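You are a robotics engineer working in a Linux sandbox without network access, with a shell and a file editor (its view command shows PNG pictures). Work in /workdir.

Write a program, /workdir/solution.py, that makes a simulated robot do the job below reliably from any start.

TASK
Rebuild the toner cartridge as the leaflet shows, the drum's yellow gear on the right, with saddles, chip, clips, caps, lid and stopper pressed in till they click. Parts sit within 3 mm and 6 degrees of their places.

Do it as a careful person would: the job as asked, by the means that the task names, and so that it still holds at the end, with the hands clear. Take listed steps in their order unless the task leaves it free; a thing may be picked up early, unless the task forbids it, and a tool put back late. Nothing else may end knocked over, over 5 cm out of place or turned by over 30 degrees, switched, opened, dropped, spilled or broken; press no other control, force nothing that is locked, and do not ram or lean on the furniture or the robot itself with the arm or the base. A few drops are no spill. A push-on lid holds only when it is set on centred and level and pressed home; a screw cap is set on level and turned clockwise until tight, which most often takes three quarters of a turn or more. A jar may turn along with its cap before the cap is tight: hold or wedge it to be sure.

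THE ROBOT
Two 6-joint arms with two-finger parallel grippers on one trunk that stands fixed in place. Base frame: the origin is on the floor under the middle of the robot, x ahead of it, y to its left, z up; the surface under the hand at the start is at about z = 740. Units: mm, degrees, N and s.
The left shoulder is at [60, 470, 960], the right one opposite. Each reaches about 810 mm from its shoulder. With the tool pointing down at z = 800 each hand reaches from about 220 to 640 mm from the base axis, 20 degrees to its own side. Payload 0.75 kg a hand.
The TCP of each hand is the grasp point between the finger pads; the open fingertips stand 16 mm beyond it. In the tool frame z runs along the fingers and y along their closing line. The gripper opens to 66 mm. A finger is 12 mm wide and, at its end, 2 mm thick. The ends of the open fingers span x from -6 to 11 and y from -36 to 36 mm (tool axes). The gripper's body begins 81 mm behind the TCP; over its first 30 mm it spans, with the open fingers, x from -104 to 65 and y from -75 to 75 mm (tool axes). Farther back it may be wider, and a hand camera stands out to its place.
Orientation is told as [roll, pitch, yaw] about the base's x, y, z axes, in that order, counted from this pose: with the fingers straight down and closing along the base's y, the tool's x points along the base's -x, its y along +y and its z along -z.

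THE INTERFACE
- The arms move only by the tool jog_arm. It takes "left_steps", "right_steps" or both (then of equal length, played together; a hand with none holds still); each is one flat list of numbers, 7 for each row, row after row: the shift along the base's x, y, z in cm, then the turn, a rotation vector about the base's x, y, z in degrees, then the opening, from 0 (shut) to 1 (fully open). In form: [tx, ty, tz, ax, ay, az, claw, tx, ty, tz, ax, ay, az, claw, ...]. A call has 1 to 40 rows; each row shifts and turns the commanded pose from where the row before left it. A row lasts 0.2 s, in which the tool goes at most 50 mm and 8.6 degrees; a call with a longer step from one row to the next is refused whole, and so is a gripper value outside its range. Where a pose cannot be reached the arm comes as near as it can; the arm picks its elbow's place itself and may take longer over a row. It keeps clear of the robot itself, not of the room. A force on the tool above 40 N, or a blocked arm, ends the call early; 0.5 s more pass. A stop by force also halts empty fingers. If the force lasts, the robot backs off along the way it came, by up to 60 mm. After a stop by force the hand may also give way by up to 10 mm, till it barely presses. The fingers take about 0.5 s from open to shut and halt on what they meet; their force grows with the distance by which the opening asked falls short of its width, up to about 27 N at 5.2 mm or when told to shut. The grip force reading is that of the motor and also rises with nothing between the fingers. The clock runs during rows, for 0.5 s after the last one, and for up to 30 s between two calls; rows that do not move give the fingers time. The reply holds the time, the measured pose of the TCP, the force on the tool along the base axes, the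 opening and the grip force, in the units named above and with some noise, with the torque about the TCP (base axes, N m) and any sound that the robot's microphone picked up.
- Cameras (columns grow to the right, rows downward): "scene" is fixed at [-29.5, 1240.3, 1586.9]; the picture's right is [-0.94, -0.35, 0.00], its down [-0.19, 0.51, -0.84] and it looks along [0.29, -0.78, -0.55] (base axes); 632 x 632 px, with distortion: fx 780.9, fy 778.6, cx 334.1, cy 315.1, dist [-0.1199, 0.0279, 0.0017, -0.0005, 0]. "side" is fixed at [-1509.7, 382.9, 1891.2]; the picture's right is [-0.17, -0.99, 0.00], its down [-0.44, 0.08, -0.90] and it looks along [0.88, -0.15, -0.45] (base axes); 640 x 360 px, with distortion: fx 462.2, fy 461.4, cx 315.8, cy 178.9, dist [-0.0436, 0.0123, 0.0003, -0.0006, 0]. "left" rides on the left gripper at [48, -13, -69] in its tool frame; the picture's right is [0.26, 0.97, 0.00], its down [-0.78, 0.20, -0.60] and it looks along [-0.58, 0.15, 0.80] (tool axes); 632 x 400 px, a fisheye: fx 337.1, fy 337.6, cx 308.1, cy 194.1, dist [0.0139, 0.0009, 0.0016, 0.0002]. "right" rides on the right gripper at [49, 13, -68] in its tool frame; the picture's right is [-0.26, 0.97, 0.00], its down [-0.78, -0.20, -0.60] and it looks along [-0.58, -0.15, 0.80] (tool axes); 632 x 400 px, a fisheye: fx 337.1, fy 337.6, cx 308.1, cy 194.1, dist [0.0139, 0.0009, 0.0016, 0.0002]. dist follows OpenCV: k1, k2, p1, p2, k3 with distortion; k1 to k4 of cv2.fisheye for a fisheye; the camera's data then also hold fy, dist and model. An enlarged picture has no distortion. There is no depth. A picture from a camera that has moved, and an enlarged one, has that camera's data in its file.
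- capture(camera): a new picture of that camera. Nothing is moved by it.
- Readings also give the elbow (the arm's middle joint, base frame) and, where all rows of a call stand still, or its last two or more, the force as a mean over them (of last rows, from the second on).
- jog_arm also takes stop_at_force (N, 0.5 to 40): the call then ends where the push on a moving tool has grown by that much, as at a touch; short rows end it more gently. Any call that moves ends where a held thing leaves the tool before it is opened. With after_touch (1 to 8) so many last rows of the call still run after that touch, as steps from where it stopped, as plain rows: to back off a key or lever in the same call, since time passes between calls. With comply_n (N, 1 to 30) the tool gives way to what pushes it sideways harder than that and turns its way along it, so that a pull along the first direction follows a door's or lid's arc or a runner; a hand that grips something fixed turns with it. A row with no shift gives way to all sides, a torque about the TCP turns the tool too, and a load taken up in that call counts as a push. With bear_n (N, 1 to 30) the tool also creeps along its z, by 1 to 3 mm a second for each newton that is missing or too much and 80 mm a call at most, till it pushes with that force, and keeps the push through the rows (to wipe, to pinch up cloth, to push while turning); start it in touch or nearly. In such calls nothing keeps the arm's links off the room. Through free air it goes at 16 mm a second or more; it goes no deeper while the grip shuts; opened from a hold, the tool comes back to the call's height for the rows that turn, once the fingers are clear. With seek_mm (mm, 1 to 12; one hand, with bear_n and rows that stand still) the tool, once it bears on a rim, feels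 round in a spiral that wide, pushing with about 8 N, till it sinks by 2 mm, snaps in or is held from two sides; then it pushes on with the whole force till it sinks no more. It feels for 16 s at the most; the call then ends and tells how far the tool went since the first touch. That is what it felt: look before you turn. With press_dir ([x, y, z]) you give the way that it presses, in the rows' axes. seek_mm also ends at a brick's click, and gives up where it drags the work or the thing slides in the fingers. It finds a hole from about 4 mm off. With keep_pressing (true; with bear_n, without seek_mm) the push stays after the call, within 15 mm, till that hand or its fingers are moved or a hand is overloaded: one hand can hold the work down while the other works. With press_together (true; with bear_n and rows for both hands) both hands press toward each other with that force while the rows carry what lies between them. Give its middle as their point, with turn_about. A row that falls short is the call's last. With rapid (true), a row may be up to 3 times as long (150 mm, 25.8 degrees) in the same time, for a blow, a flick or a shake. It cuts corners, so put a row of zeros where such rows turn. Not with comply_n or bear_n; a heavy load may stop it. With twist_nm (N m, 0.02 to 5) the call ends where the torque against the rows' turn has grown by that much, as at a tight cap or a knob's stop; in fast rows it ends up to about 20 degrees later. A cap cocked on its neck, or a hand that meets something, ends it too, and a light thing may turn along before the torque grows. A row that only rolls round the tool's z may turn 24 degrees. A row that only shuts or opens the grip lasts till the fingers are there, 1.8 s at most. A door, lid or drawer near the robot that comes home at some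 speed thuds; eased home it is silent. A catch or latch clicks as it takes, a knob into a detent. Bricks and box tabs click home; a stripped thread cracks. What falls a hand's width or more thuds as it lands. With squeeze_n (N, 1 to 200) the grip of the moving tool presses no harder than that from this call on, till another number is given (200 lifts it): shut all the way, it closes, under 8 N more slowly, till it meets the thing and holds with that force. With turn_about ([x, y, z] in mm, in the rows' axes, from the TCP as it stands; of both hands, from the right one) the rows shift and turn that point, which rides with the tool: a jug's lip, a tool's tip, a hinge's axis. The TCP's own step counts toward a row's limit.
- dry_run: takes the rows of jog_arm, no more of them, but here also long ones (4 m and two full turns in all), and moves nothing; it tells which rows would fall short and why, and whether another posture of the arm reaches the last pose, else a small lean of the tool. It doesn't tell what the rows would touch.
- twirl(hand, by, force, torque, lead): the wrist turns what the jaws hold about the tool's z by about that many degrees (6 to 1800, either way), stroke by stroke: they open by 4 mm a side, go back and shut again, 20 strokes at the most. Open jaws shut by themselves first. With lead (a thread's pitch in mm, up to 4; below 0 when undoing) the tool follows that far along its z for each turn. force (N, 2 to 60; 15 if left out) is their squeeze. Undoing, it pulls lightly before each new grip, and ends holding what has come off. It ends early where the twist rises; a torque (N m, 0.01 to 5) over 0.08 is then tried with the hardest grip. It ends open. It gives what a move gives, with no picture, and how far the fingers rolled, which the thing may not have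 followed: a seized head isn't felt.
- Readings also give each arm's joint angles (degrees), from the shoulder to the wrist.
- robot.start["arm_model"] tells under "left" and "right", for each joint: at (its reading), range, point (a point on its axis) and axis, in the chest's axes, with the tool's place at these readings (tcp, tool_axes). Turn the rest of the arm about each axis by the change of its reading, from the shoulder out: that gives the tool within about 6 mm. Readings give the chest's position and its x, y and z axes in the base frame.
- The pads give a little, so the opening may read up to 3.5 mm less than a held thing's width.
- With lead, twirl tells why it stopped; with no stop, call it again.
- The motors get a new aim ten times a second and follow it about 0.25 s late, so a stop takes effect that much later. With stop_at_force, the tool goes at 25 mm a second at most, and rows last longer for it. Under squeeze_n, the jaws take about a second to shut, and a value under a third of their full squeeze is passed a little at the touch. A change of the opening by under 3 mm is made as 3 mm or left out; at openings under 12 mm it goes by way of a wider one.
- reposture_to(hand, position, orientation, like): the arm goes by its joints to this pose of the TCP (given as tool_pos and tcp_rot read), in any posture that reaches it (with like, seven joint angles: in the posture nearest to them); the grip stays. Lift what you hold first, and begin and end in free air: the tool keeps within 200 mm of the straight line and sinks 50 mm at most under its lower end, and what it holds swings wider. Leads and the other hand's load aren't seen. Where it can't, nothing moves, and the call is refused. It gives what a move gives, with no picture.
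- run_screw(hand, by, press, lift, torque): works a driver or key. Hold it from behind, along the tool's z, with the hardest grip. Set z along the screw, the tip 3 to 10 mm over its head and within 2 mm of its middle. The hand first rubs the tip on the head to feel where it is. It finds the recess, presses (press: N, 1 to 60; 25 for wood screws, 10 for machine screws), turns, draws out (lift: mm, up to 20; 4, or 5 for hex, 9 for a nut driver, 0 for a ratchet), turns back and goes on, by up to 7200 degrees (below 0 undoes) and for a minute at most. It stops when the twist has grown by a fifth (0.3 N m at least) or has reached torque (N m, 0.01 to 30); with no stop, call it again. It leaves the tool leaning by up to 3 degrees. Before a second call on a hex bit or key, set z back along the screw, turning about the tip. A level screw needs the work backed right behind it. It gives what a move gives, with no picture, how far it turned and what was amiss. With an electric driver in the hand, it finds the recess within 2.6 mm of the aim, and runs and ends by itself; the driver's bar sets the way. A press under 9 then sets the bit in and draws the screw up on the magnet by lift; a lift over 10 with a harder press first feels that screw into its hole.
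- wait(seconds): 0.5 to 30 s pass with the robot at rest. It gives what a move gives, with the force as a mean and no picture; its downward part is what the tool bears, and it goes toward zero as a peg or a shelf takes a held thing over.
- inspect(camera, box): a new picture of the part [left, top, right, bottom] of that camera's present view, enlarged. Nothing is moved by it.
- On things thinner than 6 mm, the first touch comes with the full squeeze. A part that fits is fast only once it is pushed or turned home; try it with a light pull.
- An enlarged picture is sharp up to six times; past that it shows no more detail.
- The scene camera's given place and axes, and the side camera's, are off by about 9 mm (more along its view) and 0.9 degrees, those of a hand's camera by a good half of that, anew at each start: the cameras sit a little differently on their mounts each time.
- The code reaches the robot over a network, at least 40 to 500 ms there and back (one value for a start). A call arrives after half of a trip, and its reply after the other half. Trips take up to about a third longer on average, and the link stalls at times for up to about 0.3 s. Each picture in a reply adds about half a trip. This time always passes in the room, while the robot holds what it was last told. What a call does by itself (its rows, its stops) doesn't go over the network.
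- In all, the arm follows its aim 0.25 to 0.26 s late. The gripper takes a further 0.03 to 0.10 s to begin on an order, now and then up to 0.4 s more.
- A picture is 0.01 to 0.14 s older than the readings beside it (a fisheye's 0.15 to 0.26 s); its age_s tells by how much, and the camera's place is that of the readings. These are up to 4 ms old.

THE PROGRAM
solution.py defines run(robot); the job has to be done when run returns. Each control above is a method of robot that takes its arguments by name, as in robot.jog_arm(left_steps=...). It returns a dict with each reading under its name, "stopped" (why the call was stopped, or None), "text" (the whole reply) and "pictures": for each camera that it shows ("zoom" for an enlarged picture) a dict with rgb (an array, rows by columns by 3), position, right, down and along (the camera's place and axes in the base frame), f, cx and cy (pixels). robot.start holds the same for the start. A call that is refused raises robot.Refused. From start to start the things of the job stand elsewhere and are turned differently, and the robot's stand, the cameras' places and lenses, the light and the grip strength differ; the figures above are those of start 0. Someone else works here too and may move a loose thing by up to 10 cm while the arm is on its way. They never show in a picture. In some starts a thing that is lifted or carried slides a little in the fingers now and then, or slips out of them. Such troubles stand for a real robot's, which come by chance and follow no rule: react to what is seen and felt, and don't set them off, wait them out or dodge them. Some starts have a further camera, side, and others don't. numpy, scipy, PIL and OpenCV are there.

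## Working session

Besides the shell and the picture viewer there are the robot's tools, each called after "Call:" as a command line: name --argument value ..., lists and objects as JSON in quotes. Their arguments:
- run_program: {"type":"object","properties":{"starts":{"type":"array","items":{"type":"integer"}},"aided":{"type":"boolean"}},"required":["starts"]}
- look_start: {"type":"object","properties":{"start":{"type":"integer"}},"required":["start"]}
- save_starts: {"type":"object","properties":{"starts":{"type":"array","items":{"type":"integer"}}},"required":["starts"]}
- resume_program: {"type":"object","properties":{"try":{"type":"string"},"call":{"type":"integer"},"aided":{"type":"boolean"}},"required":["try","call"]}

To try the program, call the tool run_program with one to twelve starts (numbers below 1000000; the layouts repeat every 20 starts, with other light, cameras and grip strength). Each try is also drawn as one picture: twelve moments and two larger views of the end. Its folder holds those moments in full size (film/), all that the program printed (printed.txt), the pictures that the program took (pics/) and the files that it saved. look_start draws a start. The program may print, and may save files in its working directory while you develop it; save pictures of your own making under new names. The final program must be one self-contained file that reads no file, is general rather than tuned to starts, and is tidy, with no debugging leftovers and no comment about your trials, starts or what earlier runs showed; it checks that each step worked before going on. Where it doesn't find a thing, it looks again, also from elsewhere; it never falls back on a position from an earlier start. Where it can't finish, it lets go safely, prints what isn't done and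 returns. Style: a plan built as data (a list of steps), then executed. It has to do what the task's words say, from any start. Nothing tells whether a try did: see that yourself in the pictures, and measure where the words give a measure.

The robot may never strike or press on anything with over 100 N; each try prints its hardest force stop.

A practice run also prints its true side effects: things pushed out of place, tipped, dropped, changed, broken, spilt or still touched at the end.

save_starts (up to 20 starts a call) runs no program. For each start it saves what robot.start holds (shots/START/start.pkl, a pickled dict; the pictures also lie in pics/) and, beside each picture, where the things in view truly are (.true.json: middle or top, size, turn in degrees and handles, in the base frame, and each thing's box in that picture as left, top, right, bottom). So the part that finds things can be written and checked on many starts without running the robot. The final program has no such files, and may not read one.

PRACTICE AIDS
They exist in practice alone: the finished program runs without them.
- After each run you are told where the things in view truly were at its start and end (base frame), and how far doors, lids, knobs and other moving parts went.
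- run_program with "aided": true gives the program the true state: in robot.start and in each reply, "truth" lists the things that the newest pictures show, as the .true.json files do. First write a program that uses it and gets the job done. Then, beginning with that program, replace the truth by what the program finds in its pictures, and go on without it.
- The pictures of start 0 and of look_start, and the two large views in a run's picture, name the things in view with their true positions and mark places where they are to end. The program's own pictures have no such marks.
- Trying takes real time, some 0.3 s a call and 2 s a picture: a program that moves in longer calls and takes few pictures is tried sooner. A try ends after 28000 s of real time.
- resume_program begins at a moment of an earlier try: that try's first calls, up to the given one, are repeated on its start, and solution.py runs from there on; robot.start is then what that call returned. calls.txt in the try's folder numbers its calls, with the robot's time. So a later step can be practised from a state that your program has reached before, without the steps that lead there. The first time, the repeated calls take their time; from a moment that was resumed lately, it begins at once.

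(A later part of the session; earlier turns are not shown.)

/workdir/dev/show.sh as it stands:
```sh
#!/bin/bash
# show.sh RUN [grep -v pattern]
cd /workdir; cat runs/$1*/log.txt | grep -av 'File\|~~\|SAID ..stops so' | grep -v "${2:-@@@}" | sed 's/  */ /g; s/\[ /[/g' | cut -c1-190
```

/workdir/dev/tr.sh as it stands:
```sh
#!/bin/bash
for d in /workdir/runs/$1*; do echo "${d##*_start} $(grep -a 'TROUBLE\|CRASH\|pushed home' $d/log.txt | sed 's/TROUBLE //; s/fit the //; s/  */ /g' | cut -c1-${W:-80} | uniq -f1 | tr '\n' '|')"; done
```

Call:
run_program --starts '[143,128,112,113,114,115,116,120,121,122]'

```text
start 143: the program ran to its end; ended at 3085 s after 994 calls; force stops 0; side effects: none; picture: runs/053_start143/film.png
truly, at the start (base frame, mm): cartridge shell middle [531.0, 5.0, 763.0], turned -87.0 degrees; charge roller middle [461.0, 291.0, 762.0], turned -70.0 degrees; toner auger middle [510.0, 309.0, 763.0], turned -70.0 degrees; developer roller middle [559.0, 326.0, 763.0], turned -70.0 degrees; imaging drum middle [608.0, 344.0, 768.0], turned -70.0 degrees; drum wiper middle [404.0, -422.0, 746.0], turned 106.0 degrees; drum cover middle [693.0, -428.0, 745.0], turned 119.0 degrees; white roller saddle middle [353.0, 20.0, 746.0], turned -63.0 degrees; wiper clip middle [403.0, -64.0, 746.0], turned -89.0 degrees; bearing cap middle [314.0, 129.0, 746.0], turned -42.0 degrees; blue roller saddle middle [428.0, 136.0, 747.0], turned -103.0 degrees; wiper clip middle [419.0, -100.0, 746.0], turned -146.0 degrees; bearing cap middle [363.0, -97.0, 746.0], turned -8.0 degrees; counter chip middle [389.0, 31.0, 751.0], turned -97.0 degrees; hopper lid middle [510.0, -310.0, 750.0], turned -90.0 degrees; hopper stopper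 middle [442.0, -266.0, 750.0], turned 72.0 degrees
truly, at the end (base frame, mm): cartridge shell middle [407.0, -5.0, 763.0], turned -90.0 degrees; charge roller middle [388.0, -4.0, 756.0], turned 90.0 degrees; toner auger middle [456.0, -3.0, 756.0], turned 90.0 degrees; developer roller middle [421.0, -4.0, 767.0], turned 90.0 degrees; imaging drum middle [400.0, -5.0, 772.0], turned -90.0 degrees; drum wiper middle [374.0, -5.0, 776.0], turned -90.0 degrees; drum cover middle [409.0, -4.0, 790.0], turned -90.0 degrees; white roller saddle middle [388.0, 103.0, 751.0], turned -89.0 degrees; wiper clip middle [370.0, -117.0, 779.0], turned -158.0 degrees; bearing cap middle [407.0, 123.0, 790.0], turned 90.0 degrees; blue roller saddle middle [390.0, -113.0, 751.0], turned -90.0 degrees; wiper clip middle [368.0, 107.0, 779.0], turned -92.0 degrees; bearing cap middle [409.0, -132.0, 790.0], turned -89.0 degrees; counter chip middle [347.0, 65.0, 755.0], turned 90.0 degrees; hopper lid middle [456.0, -4.0, 777.0], turned -90.0 degrees; hopper stopper middle [456.0, -89.0, 781.0], turned -121.0 degrees
The cartridge is rebuilt.

start 128: the program ran to its end; ended at 3295 s after 962 calls; force stops 0; side effects: none; picture: runs/053_start128/film.png
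truly, at the start (base frame, mm): cartridge shell middle [553.0, -36.0, 763.0], turned -101.0 degrees; charge roller middle [444.0, 242.0, 762.0], turned -76.0 degrees; toner auger middle [494.0, 255.0, 763.0], turned -76.0 degrees; developer roller middle [545.0, 268.0, 763.0], turned -76.0 degrees; imaging drum middle [595.0, 281.0, 768.0], turned -76.0 degrees; drum wiper middle [357.0, -391.0, 746.0], turned -116.0 degrees; drum cover middle [650.0, -392.0, 745.0], turned -32.0 degrees; white roller saddle middle [302.0, 160.0, 746.0], turned 89.0 degrees; wiper clip middle [423.0, -83.0, 746.0], turned 166.0 degrees; bearing cap middle [303.0, 10.0, 746.0], turned -44.0 degrees; blue roller saddle middle [401.0, -18.0, 746.0], turned 24.0 degrees; wiper clip middle [337.0, -228.0, 746.0], turned 104.0 degrees; bearing cap middle [299.0, -99.0, 746.0], turned -126.0 degrees; counter chip middle [381.0, -86.0, 744.0], turned 132.0 degrees; hopper lid middle [460.0, -360.0, 750.0], turned -90.0 degrees; hopper stopper middle [320.0, -160.0, 750.0], turned 107.0 degrees
truly, at the end (base frame, mm): cartridge shell middle [396.0, -11.0, 763.0], turned -91.0 degrees; charge roller middle [377.0, -11.0, 756.0], turned -91.0 degrees; toner auger middle [444.0, -11.0, 756.0], turned 89.0 degrees; developer roller middle [409.0, -11.0, 767.0], turned 89.0 degrees; imaging drum middle [388.0, -11.0, 772.0], turned -91.0 degrees; drum wiper middle [362.0, -9.0, 776.0], turned -91.0 degrees; drum cover middle [397.0, -10.0, 790.0], turned 89.0 degrees; wiper clip middle [359.0, 102.0, 779.0], turned 161.0 degrees; bearing cap middle [399.0, 117.0, 790.0], turned 89.0 degrees; blue roller saddle middle [375.0, -118.0, 751.0], turned 89.0 degrees; wiper clip middle [355.0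, -122.0, 779.0], turned 17.0 degrees; bearing cap middle [394.0, -138.0, 790.0], turned -91.0 degrees; counter chip middle [337.0, 61.0, 755.0], turned -91.0 degrees; hopper lid middle [444.0, -12.0, 777.0], turned -91.0 degrees; hopper stopper middle [442.0, -97.0, 781.0], turned -2.0 degrees; roller rest middle [518.0, 262.0, 754.0], turned -76.0 degrees
The cartridge is rebuilt.

start 112: the program ran to its end; ended at 3005 s after 934 calls; force stops 0; side effects: none; picture: runs/053_start112/film.png
truly, at the start (base frame, mm): cartridge shell middle [520.0, -69.0, 763.0], turned -80.0 degrees; charge roller middle [329.0, 313.0, 762.0], turned -109.0 degrees; toner auger middle [378.0, 296.0, 763.0], turned -109.0 degrees; developer roller middle [427.0, 279.0, 763.0], turned -109.0 degrees; imaging drum middle [547.0, 282.0, 752.0], turned -99.0 degrees; drum wiper middle [380.0, -413.0, 746.0], turned -79.0 degrees; drum cover middle [581.0, -451.0, 745.0], turned -116.0 degrees; white roller saddle middle [390.0, 126.0, 746.0], turned 118.0 degrees; wiper clip middle [343.0, -17.0, 746.0], turned -164.0 degrees; bearing cap middle [330.0, 36.0, 746.0], turned -71.0 degrees; blue roller saddle middle [431.0, 97.0, 746.0], turned -98.0 degrees; wiper clip middle [392.0, -169.0, 746.0], turned -92.0 degrees; bearing cap middle [403.0, -54.0, 746.0], turned -175.0 degrees; counter chip middle [313.0, -93.0, 744.0], turned 137.0 degrees; hopper lid middle [458.0, -372.0, 750.0], turned -90.0 degrees; hopper stopper middle [310.0, -223.0, 750.0], turned -88.0 degrees
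truly, at the end (base frame, mm): cartridge shell middle [403.0, -5.0, 763.0], turned -91.0 degrees; charge roller middle [384.0, -4.0, 756.0], turned 89.0 degrees; toner auger middle [451.0, -7.0, 756.0], turned 89.0 degrees; developer roller middle [416.0, -6.0, 767.0], turned 89.0 degrees; imaging drum middle [396.0, -5.0, 772.0], turned -91.0 degrees; drum wiper middle [369.0, -5.0, 776.0], turned -91.0 degrees; drum cover middle [405.0, -5.0, 790.0], turned 89.0 degrees; white roller saddle middle [386.0, 103.0, 751.0], turned -91.0 degrees; wiper clip middle [366.0, 107.0, 779.0], turned -177.0 degrees; bearing cap middle [402.0, -133.0, 790.0], turned -91.0 degrees; blue roller saddle middle [383.0, -113.0, 751.0], turned 89.0 degrees; wiper clip middle [363.0, -117.0, 779.0], turned -176.0 degrees; bearing cap middle [406.0, 122.0, 790.0], turned 89.0 degrees; counter chip middle [344.0, 65.0, 755.0], turned -91.0 degrees; hopper lid middle [451.0, -6.0, 777.0], turned -91.0 degrees; hopper stopper middle [450.0, -91.0, 781.0], turned 149.0 degrees
The cartridge is rebuilt.

start 113: the program ran to its end; ended at 3279 s after 980 calls; force stops 0; side effects: none; picture: runs/053_start113/film.png
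truly, at the start (base frame, mm): cartridge shell middle [501.0, -24.0, 763.0], turned -91.0 degrees; charge roller middle [453.0, 276.0, 762.0], turned -85.0 degrees; toner auger middle [505.0, 281.0, 763.0], turned -85.0 degrees; developer roller middle [557.0, 285.0, 763.0], turned -85.0 degrees; imaging drum middle [609.0, 290.0, 768.0], turned -85.0 degrees; drum wiper middle [380.0, -372.0, 746.0], turned 78.0 degrees; drum cover middle [618.0, -240.0, 745.0], turned -88.0 degrees; white roller saddle middle [283.0, 87.0, 746.0], turned 4.0 degrees; wiper clip middle [382.0, -100.0, 746.0], turned -101.0 degrees; bearing cap middle [323.0, 128.0, 746.0], turned 93.0 degrees; blue roller saddle middle [427.0, 135.0, 746.0], turned -101.0 degrees; wiper clip middle [390.0, -196.0, 746.0], turned -16.0 degrees; bearing cap middle [306.0, -41.0, 746.0], turned -128.0 degrees; counter chip middle [393.0, 33.0, 744.0], turned 166.0 degrees; hopper lid middle [463.0, -343.0, 750.0], turned -90.0 degrees; hopper stopper middle [353.0, -195.0, 750.0], turned 95.0 degrees
truly, at the end (base frame, mm): cartridge shell middle [398.0, -3.0, 763.0], turned -90.0 degrees; charge roller middle [379.0, -4.0, 756.0], turned 90.0 degrees; toner auger middle [446.0, -4.0, 756.0], turned 90.0 degrees; developer roller middle [411.0, -4.0, 767.0], turned 90.0 degrees; imaging drum middle [390.0, -4.0, 772.0], turned -90.0 degrees; drum wiper middle [364.0, -4.0, 776.0], turned -90.0 degrees; drum cover middle [399.0, -3.0, 790.0], turned -90.0 degrees; white roller saddle middle [379.0, 105.0, 751.0], turned -90.0 degrees; wiper clip middle [359.0, 109.0, 779.0], turned 74.0 degrees; bearing cap middle [398.0, -131.0, 790.0], turned 89.0 degrees; blue roller saddle middle [379.0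, -111.0, 751.0], turned 90.0 degrees; wiper clip middle [359.0, -115.0, 779.0], turned -92.0 degrees; bearing cap middle [399.0, 124.0, 790.0], turned -90.0 degrees; counter chip middle [338.0, 67.0, 755.0], turned 90.0 degrees; hopper lid middle [446.0, -4.0, 777.0], turned -90.0 degrees; hopper stopper middle [446.0, -89.0, 781.0], turned -1.0 degrees
The cartridge is rebuilt.

start 114: the program ran to its end; ended at 2199 s after 488 calls; force stops 0; side effects: none; picture: runs/053_start114/film.png
truly, at the start (base frame, mm): cartridge shell middle [559.0, 19.0, 763.0], turned -70.0 degrees; charge roller middle [493.0, 311.0, 762.0], turned -74.0 degrees; toner auger middle [543.0, 325.0, 763.0], turned -74.0 degrees; developer roller middle [593.0, 339.0, 763.0], turned -74.0 degrees; imaging drum middle [643.0, 353.0, 768.0], turned -74.0 degrees; drum wiper middle [425.0, -326.0, 746.0], turned -88.0 degrees; drum cover middle [629.0, -349.0, 745.0], turned -97.0 degrees; white roller saddle middle [421.0, 148.0, 747.0], turned -99.0 degrees; wiper clip middle [409.0, 19.0, 746.0], turned -57.0 degrees; bearing cap middle [345.0, 23.0, 746.0], turned 125.0 degrees; blue roller saddle middle [390.0, 105.0, 746.0], turned -43.0 degrees; wiper clip middle [400.0, -145.0, 746.0], turned 7.0 degrees; bearing cap middle [333.0, -159.0, 746.0], turned 111.0 degrees; counter chip middle [402.0, -25.0, 751.0], turned -77.0 degrees; hopper lid middle [508.0, -358.0, 750.0], turned 76.0 degrees; hopper stopper middle [357.0, -290.0, 750.0], turned 24.0 degrees
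truly, at the end (base frame, mm): cartridge shell middle [559.0, 19.0, 763.0], turned -70.0 degrees; charge roller middle [493.0, 311.0, 762.0], turned -74.0 degrees; toner auger middle [543.0, 325.0, 763.0], turned -74.0 degrees; developer roller middle [593.0, 339.0, 763.0], turned -74.0 degrees; imaging drum middle [643.0, 353.0, 768.0], turned -74.0 degrees; drum wiper middle [425.0, -326.0, 746.0], turned -88.0 degrees; drum cover middle [629.0, -349.0, 745.0], turned -97.0 degrees; white roller saddle middle [421.0, 148.0, 747.0], turned -99.0 degrees; wiper clip middle [409.0, 19.0, 746.0], turned -57.0 degrees; bearing cap middle [345.0, 23.0, 746.0], turned 125.0 degrees; blue roller saddle middle [390.0, 105.0, 746.0], turned -43.0 degrees; wiper clip middle [400.0, -145.0, 746.0], turned 7.0 degrees; bearing cap middle [333.0, -159.0, 746.0], turned 111.0 degrees; counter chip middle [402.0, -25.0, 751.0], turned -77.0 degrees; hopper lid middle [508.0, -358.0, 750.0], turned 76.0 degrees; hopper stopper middle [357.0, -290.0, 750.0], turned 24.0 degrees
Not done: fit the chip, fit the white saddle, fit the blue saddle, fit the charge roller, fit the de

start 115: the program ran to its end; ended at 3105 s after 988 calls; force stops 0; side effects: none; picture: runs/053_start115/film.png
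truly, at the start (base frame, mm): cartridge shell middle [532.0, 31.0, 763.0], turned -78.0 degrees; charge roller middle [398.0, 347.0, 762.0], turned -88.0 degrees; toner auger middle [450.0, 348.0, 763.0], turned -88.0 degrees; developer roller middle [502.0, 350.0, 763.0], turned -88.0 degrees; imaging drum middle [554.0, 351.0, 768.0], turned -88.0 degrees; drum wiper middle [401.0, -198.0, 746.0], turned 88.0 degrees; drum cover middle [614.0, -370.0, 745.0], turned 91.0 degrees; white roller saddle middle [382.0, 150.0, 746.0], turned -145.0 degrees; wiper clip middle [312.0, -38.0, 746.0], turned -30.0 degrees; bearing cap middle [329.0, 123.0, 746.0], turned 24.0 degrees; blue roller saddle middle [395.0, 102.0, 747.0], turned -71.0 degrees; wiper clip middle [358.0, -211.0, 746.0], turned -165.0 degrees; bearing cap middle [321.0, 40.0, 746.0], turned -20.0 degrees; counter chip middle [393.0, 34.0, 744.0], turned -5.0 degrees; hopper lid middle [460.0, -260.0, 750.0], turned -90.0 degrees; hopper stopper middle [289.0, -103.0, 750.0], turned -9.0 degrees
truly, at the end (base frame, mm): cartridge shell middle [392.0, 19.0, 763.0], turned -90.0 degrees; charge roller middle [374.0, 19.0, 756.0], turned 90.0 degrees; developer roller middle [406.0, 19.0, 767.0], turned -90.0 degrees; imaging drum middle [385.0, 19.0, 772.0], turned -90.0 degrees; drum wiper middle [358.0, 19.0, 776.0], turned -90.0 degrees; drum cover middle [394.0, 19.0, 790.0], turned 90.0 degrees; wiper clip middle [353.0, 131.0, 779.0], turned -151.0 degrees; bearing cap middle [393.0, 146.0, 790.0], turned -90.0 degrees; blue roller saddle middle [374.0, -89.0, 751.0], turned 90.0 degrees; wiper clip middle [354.0, -93.0, 779.0], turned 117.0 degrees; bearing cap middle [394.0, -109.0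, 790.0], turned 90.0 degrees; counter chip middle [332.0, 88.0, 755.0], turned -90.0 degrees; hopper lid middle [441.0, 19.0, 777.0], turned -90.0 degrees; hopper stopper middle [441.0, -66.0, 781.0], turned -104.0 degrees; roller rest middle [474.0, 349.0, 754.0], turned -88.0 degrees
The cartridge is rebuilt.

start 116: the program ran to its end; ended at 2921 s after 884 calls; force stops 0; side effects: none; picture: runs/053_start116/film.png
truly, at the start (base frame, mm): cartridge shell middle [452.0, 20.0, 763.0], turned -91.0 degrees; charge roller middle [311.0, 276.0, 762.0], turned -71.0 degrees; toner auger middle [360.0, 292.0, 763.0], turned -71.0 degrees; developer roller middle [409.0, 309.0, 763.0], turned -71.0 degrees; imaging drum middle [459.0, 326.0, 768.0], turned -71.0 degrees; drum wiper middle [341.0, -396.0, 746.0], turned 29.0 degrees; drum cover middle [503.0, -319.0, 745.0], turned -90.0 degrees; white roller saddle middle [307.0, 115.0, 746.0], turned 85.0 degrees; wiper clip middle [423.0, -207.0, 746.0], turned 97.0 degrees; bearing cap middle [318.0, -42.0, 746.0], turned 168.0 degrees; blue roller saddle middle [332.0, 46.0, 746.0], turned -117.0 degrees; wiper clip middle [345.0, -162.0, 746.0], turned 109.0 degrees; bearing cap middle [258.0, -92.0, 750.0], turned -28.0 degrees; counter chip middle [262.0, -16.0, 744.0], turned 178.0 degrees; hopper lid middle [574.0, -284.0, 750.0], turned 87.0 degrees; hopper stopper middle [336.0, -242.0, 750.0], turned -112.0 degrees
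truly, at the end (base frame, mm): cartridge shell middle [401.0, -2.0, 763.0], turned -89.0 degrees; charge roller middle [383.0, -2.0, 756.0], turned 91.0 degrees; toner auger middle [450.0, -2.0, 756.0], turned 91.0 degrees; developer roller middle [415.0, -3.0, 767.0], turned 91.0 degrees; imaging drum middle [393.0, -3.0, 772.0], turned -89.0 degrees; drum wiper middle [366.0, -2.0, 776.0], turned -89.0 degrees; drum cover middle [403.0, -2.0, 790.0], turned 91.0 degrees; white roller saddle middle [381.0, 105.0, 751.0], turned -89.0 degrees; wiper clip middle [361.0, 109.0, 779.0], turned -10.0 degrees; bearing cap middle [400.0, 125.0, 790.0], turned 91.0 degrees; blue roller saddle middle [384.0, -111.0, 751.0], turned 91.0 degrees; wiper clip middle [364.0, -115.0, 779.0], turned 32.0 degrees; bearing cap middle [403.0, -130.0, 790.0], turned 91.0 degrees; counter chip middle [341.0, 67.0, 755.0], turned 91.0 degrees; hopper lid middle [449.0, -2.0, 777.0], turned -89.0 degrees; hopper stopper middle [450.0, -87.0, 781.0], turned 152.0 degrees
The cartridge is rebuilt.

start 120: the program ran to its end; ended at 2947 s after 944 calls; force stops 0; side effects: none; picture: runs/053_start120/film.png
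truly, at the start (base frame, mm): cartridge shell middle [531.0, 76.0, 763.0], turned -92.0 degrees; charge roller middle [326.0, 401.0, 762.0], turned -108.0 degrees; toner auger middle [375.0, 385.0, 763.0], turned -108.0 degrees; developer roller middle [425.0, 369.0, 763.0], turned -108.0 degrees; imaging drum middle [577.0, 350.0, 752.0], turned 63.0 degrees; drum wiper middle [333.0, -227.0, 746.0], turned 117.0 degrees; drum cover middle [602.0, -261.0, 745.0], turned 91.0 degrees; white roller saddle middle [333.0, 179.0, 746.0], turned -5.0 degrees; wiper clip middle [405.0, 7.0, 746.0], turned -111.0 degrees; bearing cap middle [306.0, 88.0, 746.0], turned 177.0 degrees; blue roller saddle middle [407.0, 72.0, 746.0], turned -114.0 degrees; wiper clip middle [271.0, -43.0, 746.0], turned -69.0 degrees; bearing cap middle [294.0, 15.0, 746.0], turned -168.0 degrees; counter chip middle [406.0, 145.0, 744.0], turned 63.0 degrees; hopper lid middle [494.0, -241.0, 750.0], turned -86.0 degrees; hopper stopper middle [363.0, 7.0, 750.0], turned 155.0 degrees
truly, at the end (base frame, mm): cartridge shell middle [384.0, 18.0, 763.0], turned -91.0 degrees; charge roller middle [366.0, 19.0, 756.0], turned -91.0 degrees; toner auger middle [433.0, 17.0, 756.0], turned -91.0 degrees; developer roller middle [398.0, 17.0, 767.0], turned 89.0 degrees; imaging drum middle [377.0, 18.0, 772.0], turned -91.0 degrees; drum wiper middle [349.0, 18.0, 776.0], turned -91.0 degrees; drum cover middle [386.0, 19.0, 790.0], turned 89.0 degrees; white roller saddle middle [367.0, 126.0, 751.0], turned -90.0 degrees; wiper clip middle [344.0, -94.0, 779.0], turned -179.0 degrees; bearing cap middle [386.0, 145.0, 790.0], turned 90.0 degrees; blue roller saddle middle [365.0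, -90.0, 751.0], turned 89.0 degrees; wiper clip middle [347.0, 130.0, 779.0], turned -151.0 degrees; bearing cap middle [384.0, -110.0, 790.0], turned -91.0 degrees; counter chip middle [325.0, 88.0, 755.0], turned 90.0 degrees; hopper lid middle [433.0, 17.0, 777.0], turned -91.0 degrees; hopper stopper middle [432.0, -68.0, 781.0], turned 59.0 degrees
The cartridge is rebuilt.

start 121: the program ran to its end; ended at 3084 s after 949 calls; force stops 0; side effects: none; picture: runs/053_start121/film.png
truly, at the start (base frame, mm): cartridge shell middle [498.0, -10.0, 763.0], turned -89.0 degrees; charge roller middle [386.0, 292.0, 762.0], turned -82.0 degrees; toner auger middle [438.0, 299.0, 763.0], turned -82.0 degrees; developer roller middle [490.0, 306.0, 763.0], turned -82.0 degrees; imaging drum middle [541.0, 313.0, 768.0], turned -82.0 degrees; drum wiper middle [330.0, -389.0, 746.0], turned -79.0 degrees; drum cover middle [593.0, -389.0, 745.0], turned -127.0 degrees; white roller saddle middle [337.0, 136.0, 746.0], turned 143.0 degrees; wiper clip middle [398.0, -5.0, 746.0], turned -85.0 degrees; bearing cap middle [215.0, 45.0, 746.0], turned 151.0 degrees; blue roller saddle middle [305.0, -9.0, 746.0], turned 21.0 degrees; wiper clip middle [233.0, -78.0, 746.0], turned 22.0 degrees; bearing cap middle [318.0, -149.0, 746.0], turned -71.0 degrees; counter chip middle [359.0, 77.0, 744.0], turned 129.0 degrees; hopper lid middle [410.0, -310.0, 750.0], turned -90.0 degrees; hopper stopper middle [387.0, -133.0, 750.0], turned 106.0 degrees
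truly, at the end (base frame, mm): cartridge shell middle [395.0, 4.0, 763.0], turned -90.0 degrees; charge roller middle [376.0, 3.0, 756.0], turned 90.0 degrees; toner auger middle [443.0, 3.0, 756.0], turned 90.0 degrees; developer roller middle [408.0, 3.0, 767.0], turned 90.0 degrees; imaging drum middle [387.0, 4.0, 772.0], turned -90.0 degrees; drum wiper middle [361.0, 4.0, 776.0], turned -90.0 degrees; drum cover middle [397.0, 5.0, 790.0], turned -90.0 degrees; white roller saddle middle [377.0, 112.0, 751.0], turned -90.0 degrees; wiper clip middle [355.0, -107.0, 779.0], turned -164.0 degrees; bearing cap middle [395.0, -123.0, 790.0], turned -90.0 degrees; blue roller saddle middle [375.0, -104.0, 751.0], turned 90.0 degrees; wiper clip middle [357.0, 117.0, 779.0], turned -15.0 degrees; bearing cap middle [397.0, 132.0, 790.0], turned -90.0 degrees; counter chip middle [336.0, 75.0, 755.0], turned -90.0 degrees; hopper lid middle [443.0, 4.0, 777.0], turned -91.0 degrees; hopper stopper middle [443.0, -81.0, 781.0], turned 15.0 degrees
The cartridge is rebuilt.

start 122: the program ran to its end; ended at 3305 s after 1030 calls; force stops 1, the hardest at 40 N; side effects: none; picture: runs/053_start122/film.png
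truly, at the start (base frame, mm): cartridge shell middle [539.0, -137.0, 763.0], turned -107.0 degrees; charge roller middle [437.0, 168.0, 762.0], turned -83.0 degrees; toner auger middle [489.0, 174.0, 763.0], turned -83.0 degrees; developer roller middle [540.0, 180.0, 763.0], turned -83.0 degrees; imaging drum middle [635.0, 256.0, 752.0], turned -58.0 degrees; drum wiper middle [327.0, -387.0, 746.0], turned 87.0 degrees; drum cover middle [659.0, -421.0, 745.0], turned 28.0 degrees; white roller saddle middle [331.0, 6.0, 746.0], turned 166.0 degrees; wiper clip middle [352.0, -107.0, 746.0], turned 167.0 degrees; bearing cap middle [311.0, -93.0, 746.0], turned -7.0 degrees; blue roller saddle middle [401.0, -32.0, 747.0], turned -80.0 degrees; wiper clip middle [392.0, -230.0, 746.0], turned 140.0 degrees; bearing cap middle [340.0, -163.0, 746.0], turned -7.0 degrees; counter chip middle [395.0, -87.0, 744.0], turned 68.0 degrees; hopper lid middle [446.0, -470.0, 750.0], turned -83.0 degrees; hopper stopper middle [379.0, -360.0, 750.0], turned -96.0 degrees
truly, at the end (base frame, mm): cartridge shell middle [397.0, -95.0, 763.0], turned -90.0 degrees; charge roller middle [378.0, -95.0, 756.0], turned 90.0 degrees; toner auger middle [445.0, -95.0, 756.0], turned -90.0 degrees; developer roller middle [410.0, -95.0, 767.0], turned -90.0 degrees; imaging drum middle [389.0, -95.0, 772.0], turned -90.0 degrees; drum wiper middle [363.0, -94.0, 776.0], turned -90.0 degrees; drum cover middle [399.0, -94.0, 790.0], turned 90.0 degrees; white roller saddle middle [378.0, 13.0, 751.0], turned -90.0 degrees; wiper clip middle [359.0, -207.0, 779.0], turned 88.0 degrees; bearing cap middle [399.0, -222.0, 790.0], turned 90.0 degrees; blue roller saddle middle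 [379.0, -203.0, 751.0], turned 90.0 degrees; wiper clip middle [358.0, 17.0, 779.0], turned 139.0 degrees; bearing cap middle [398.0, 33.0, 790.0], turned 90.0 degrees; counter chip middle [337.0, -25.0, 755.0], turned 89.0 degrees; hopper lid middle [446.0, -94.0, 777.0], turned -90.0 degrees; hopper stopper middle [446.0, -179.0, 781.0], turned 135.0 degrees
The cartridge is rebuilt.
```

```bash
cd /workdir; ls; W=130 dev/tr.sh 053 | head -150
```

```text
dev
pics
runs
shots
solution.py
start0
112 
113 [348] blue saddle: the blue saddle is not where it was|
114 [181] chip: the blue saddle is nowhere to be seen|[488] Not done: chip, fit the white saddle, fit the blue saddle, fit the charge roller, fit the developer roller, fit the drum, fi|
115 [149] chip: the chip is not where it was|
116 
120 
121 
122 [175] chip: the white saddle is not where it was|[833] cap: the right arm was stopped: stopped in row 3 (right hand): the force on the tool passed its limit at 40 N (the readings |
128 
143 
```

```bash
cd /workdir; ls runs/053* ; ls runs/053/* | head -50; cat dev/sh.sh; cat dev/tr.sh
```

```text
runs/053_start112:
calls.txt
dump.pkl
film
film.png
log.txt
pics
printed.txt
solution.py
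state0075.pkl
state0141.pkl
state0337.pkl
state0375.pkl
state0413.pkl
state0456.pkl
state0506.pkl
state0553.pkl
state0597.pkl
state0637.pkl
state0690.pkl
state0728.pkl
state0780.pkl
state0811.pkl
state0850.pkl
state0883.pkl
state0930.pkl
state0934.pkl

runs/053_start113:
calls.txt
dump.pkl
film
film.png
log.txt
pics
printed.txt
solution.py
state0076.pkl
state0146.pkl
state0280.pkl
state0343.pkl
state0419.pkl
state0464.pkl
state0514.pkl
state0559.pkl
state0602.pkl
state0646.pkl
state0686.pkl
state0722.pkl
state0780.pkl
state0833.pkl
state0870.pkl
state0904.pkl
state0975.pkl
state0980.pkl

runs/053_start114:
calls.txt
dump.pkl
film
film.png
log.txt
pics
printed.txt
solution.py
state0071.pkl
state0140.pkl
state0488.pkl

runs/053_start115:
calls.txt
dump.pkl
film
film.png
log.txt
pics
printed.txt
solution.py
state0072.pkl
state0142.pkl
state0346.pkl
state0384.pkl
state0419.pkl
state0467.pkl
state0517.pkl
state0567.pkl
state0617.pkl
state0659.pkl
state0717.pkl
state0756.pkl
state0790.pkl
state0848.pkl
state0882.pkl
state0919.pkl
state0984.pkl
state0988.pkl

runs/053_start116:
calls.txt
dump.pkl
film
film.png
log.txt
pics
printed.txt
solution.py
state0084.pkl
state0154.pkl
state0246.pkl
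state0283.pkl
state0342.pkl
state0383.pkl
state0422.pkl
state0469.pkl
state0512.pkl
state0553.pkl
state0606.pkl
state0668.pkl
state0719.pkl
state0753.pkl
state0808.pkl
state0839.pkl
state0880.pkl
state0884.pkl

runs/053_start120:
calls.txt
dump.pkl
film
film.png
log.txt
pics
printed.txt
solution.py
state0076.pkl
state0144.pkl
state0324.pkl
state0381.pkl
state0419.pkl
state0465.pkl
state0509.pkl
state0556.pkl
state0601.pkl
state0649.pkl
state0693.pkl
state0731.pkl
state0764.pkl
state0819.pkl
state0859.pkl
state0899.pkl
state0940.pkl
state0944.pkl

runs/053_start121:
calls.txt
dump.pkl
film
film.png
log.txt
pics
printed.txt
solution.py
state0072.pkl
state0142.pkl
state0291.pkl
state0328.pkl
state0393.pkl
state0441.pkl
state0489.pkl
state0538.pkl
state0580.pkl
state0625.pkl
state0675.pkl
state0711.pkl
state0770.pkl
state0826.pkl
state0861.pkl
state0895.pkl
state0944.pkl
state0949.pkl

runs/053_start122:
calls.txt
dump.pkl
film
film.png
log.txt
pics
printed.txt
solution.py
state0078.pkl
state0149.pkl
state0361.pkl
state0399.pkl
state0433.pkl
state0476.pkl
state0526.pkl
state0573.pkl
state0620.pkl
state0665.pkl
state0705.pkl
state0745.pkl
state0782.pkl
state0884.pkl
state0921.pkl
state0976.pkl
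state1026.pkl
state1030.pkl

runs/053_start128:
calls.txt
dump.pkl
film
film.png
log.txt
pics
printed.txt
solution.py
state0071.pkl
state0139.pkl
state0320.pkl
state0362.pkl
state0412.pkl
state0456.pkl
state0500.pkl
state0561.pkl
state0611.pkl
state0651.pkl
state0697.pkl
state0736.pkl
state0790.pkl
state0842.pkl
state0876.pkl
state0911.pkl
state0958.pkl
state0962.pkl

runs/053_start143:
calls.txt
dump.pkl
film
film.png
log.txt
pics
printed.txt
solution.py
state0075.pkl
state0142.pkl
state0305.pkl
state0364.pkl
state0399.pkl
state0444.pkl
state0495.pkl
state0545.pkl
state0585.pkl
state0626.pkl
state0686.pkl
state0724.pkl
state0797.pkl
state0851.pkl
state0904.pkl
state0941.pkl
state0990.pkl
state0994.pkl
#!/bin/bash
# sh.sh RUN LO HI
cd /workdir; dev/show.sh $1 'matches\|fits\|solved\|calib\|workplace' | awk -F'[][]' -v a=$2 -v b=$3 '$2>=a && $2<=b' | cut -c1-${W:-150}
#!/bin/bash
for d in /workdir/runs/$1*; do echo "${d##*_start} $(grep -a 'TROUBLE\|CRASH\|pushed home' $d/log.txt | sed 's/TROUBLE //; s/fit the //; s/  */ /g' | cut -c1-${W:-80} | uniq -f1 | tr '\n' '|')"; done
```

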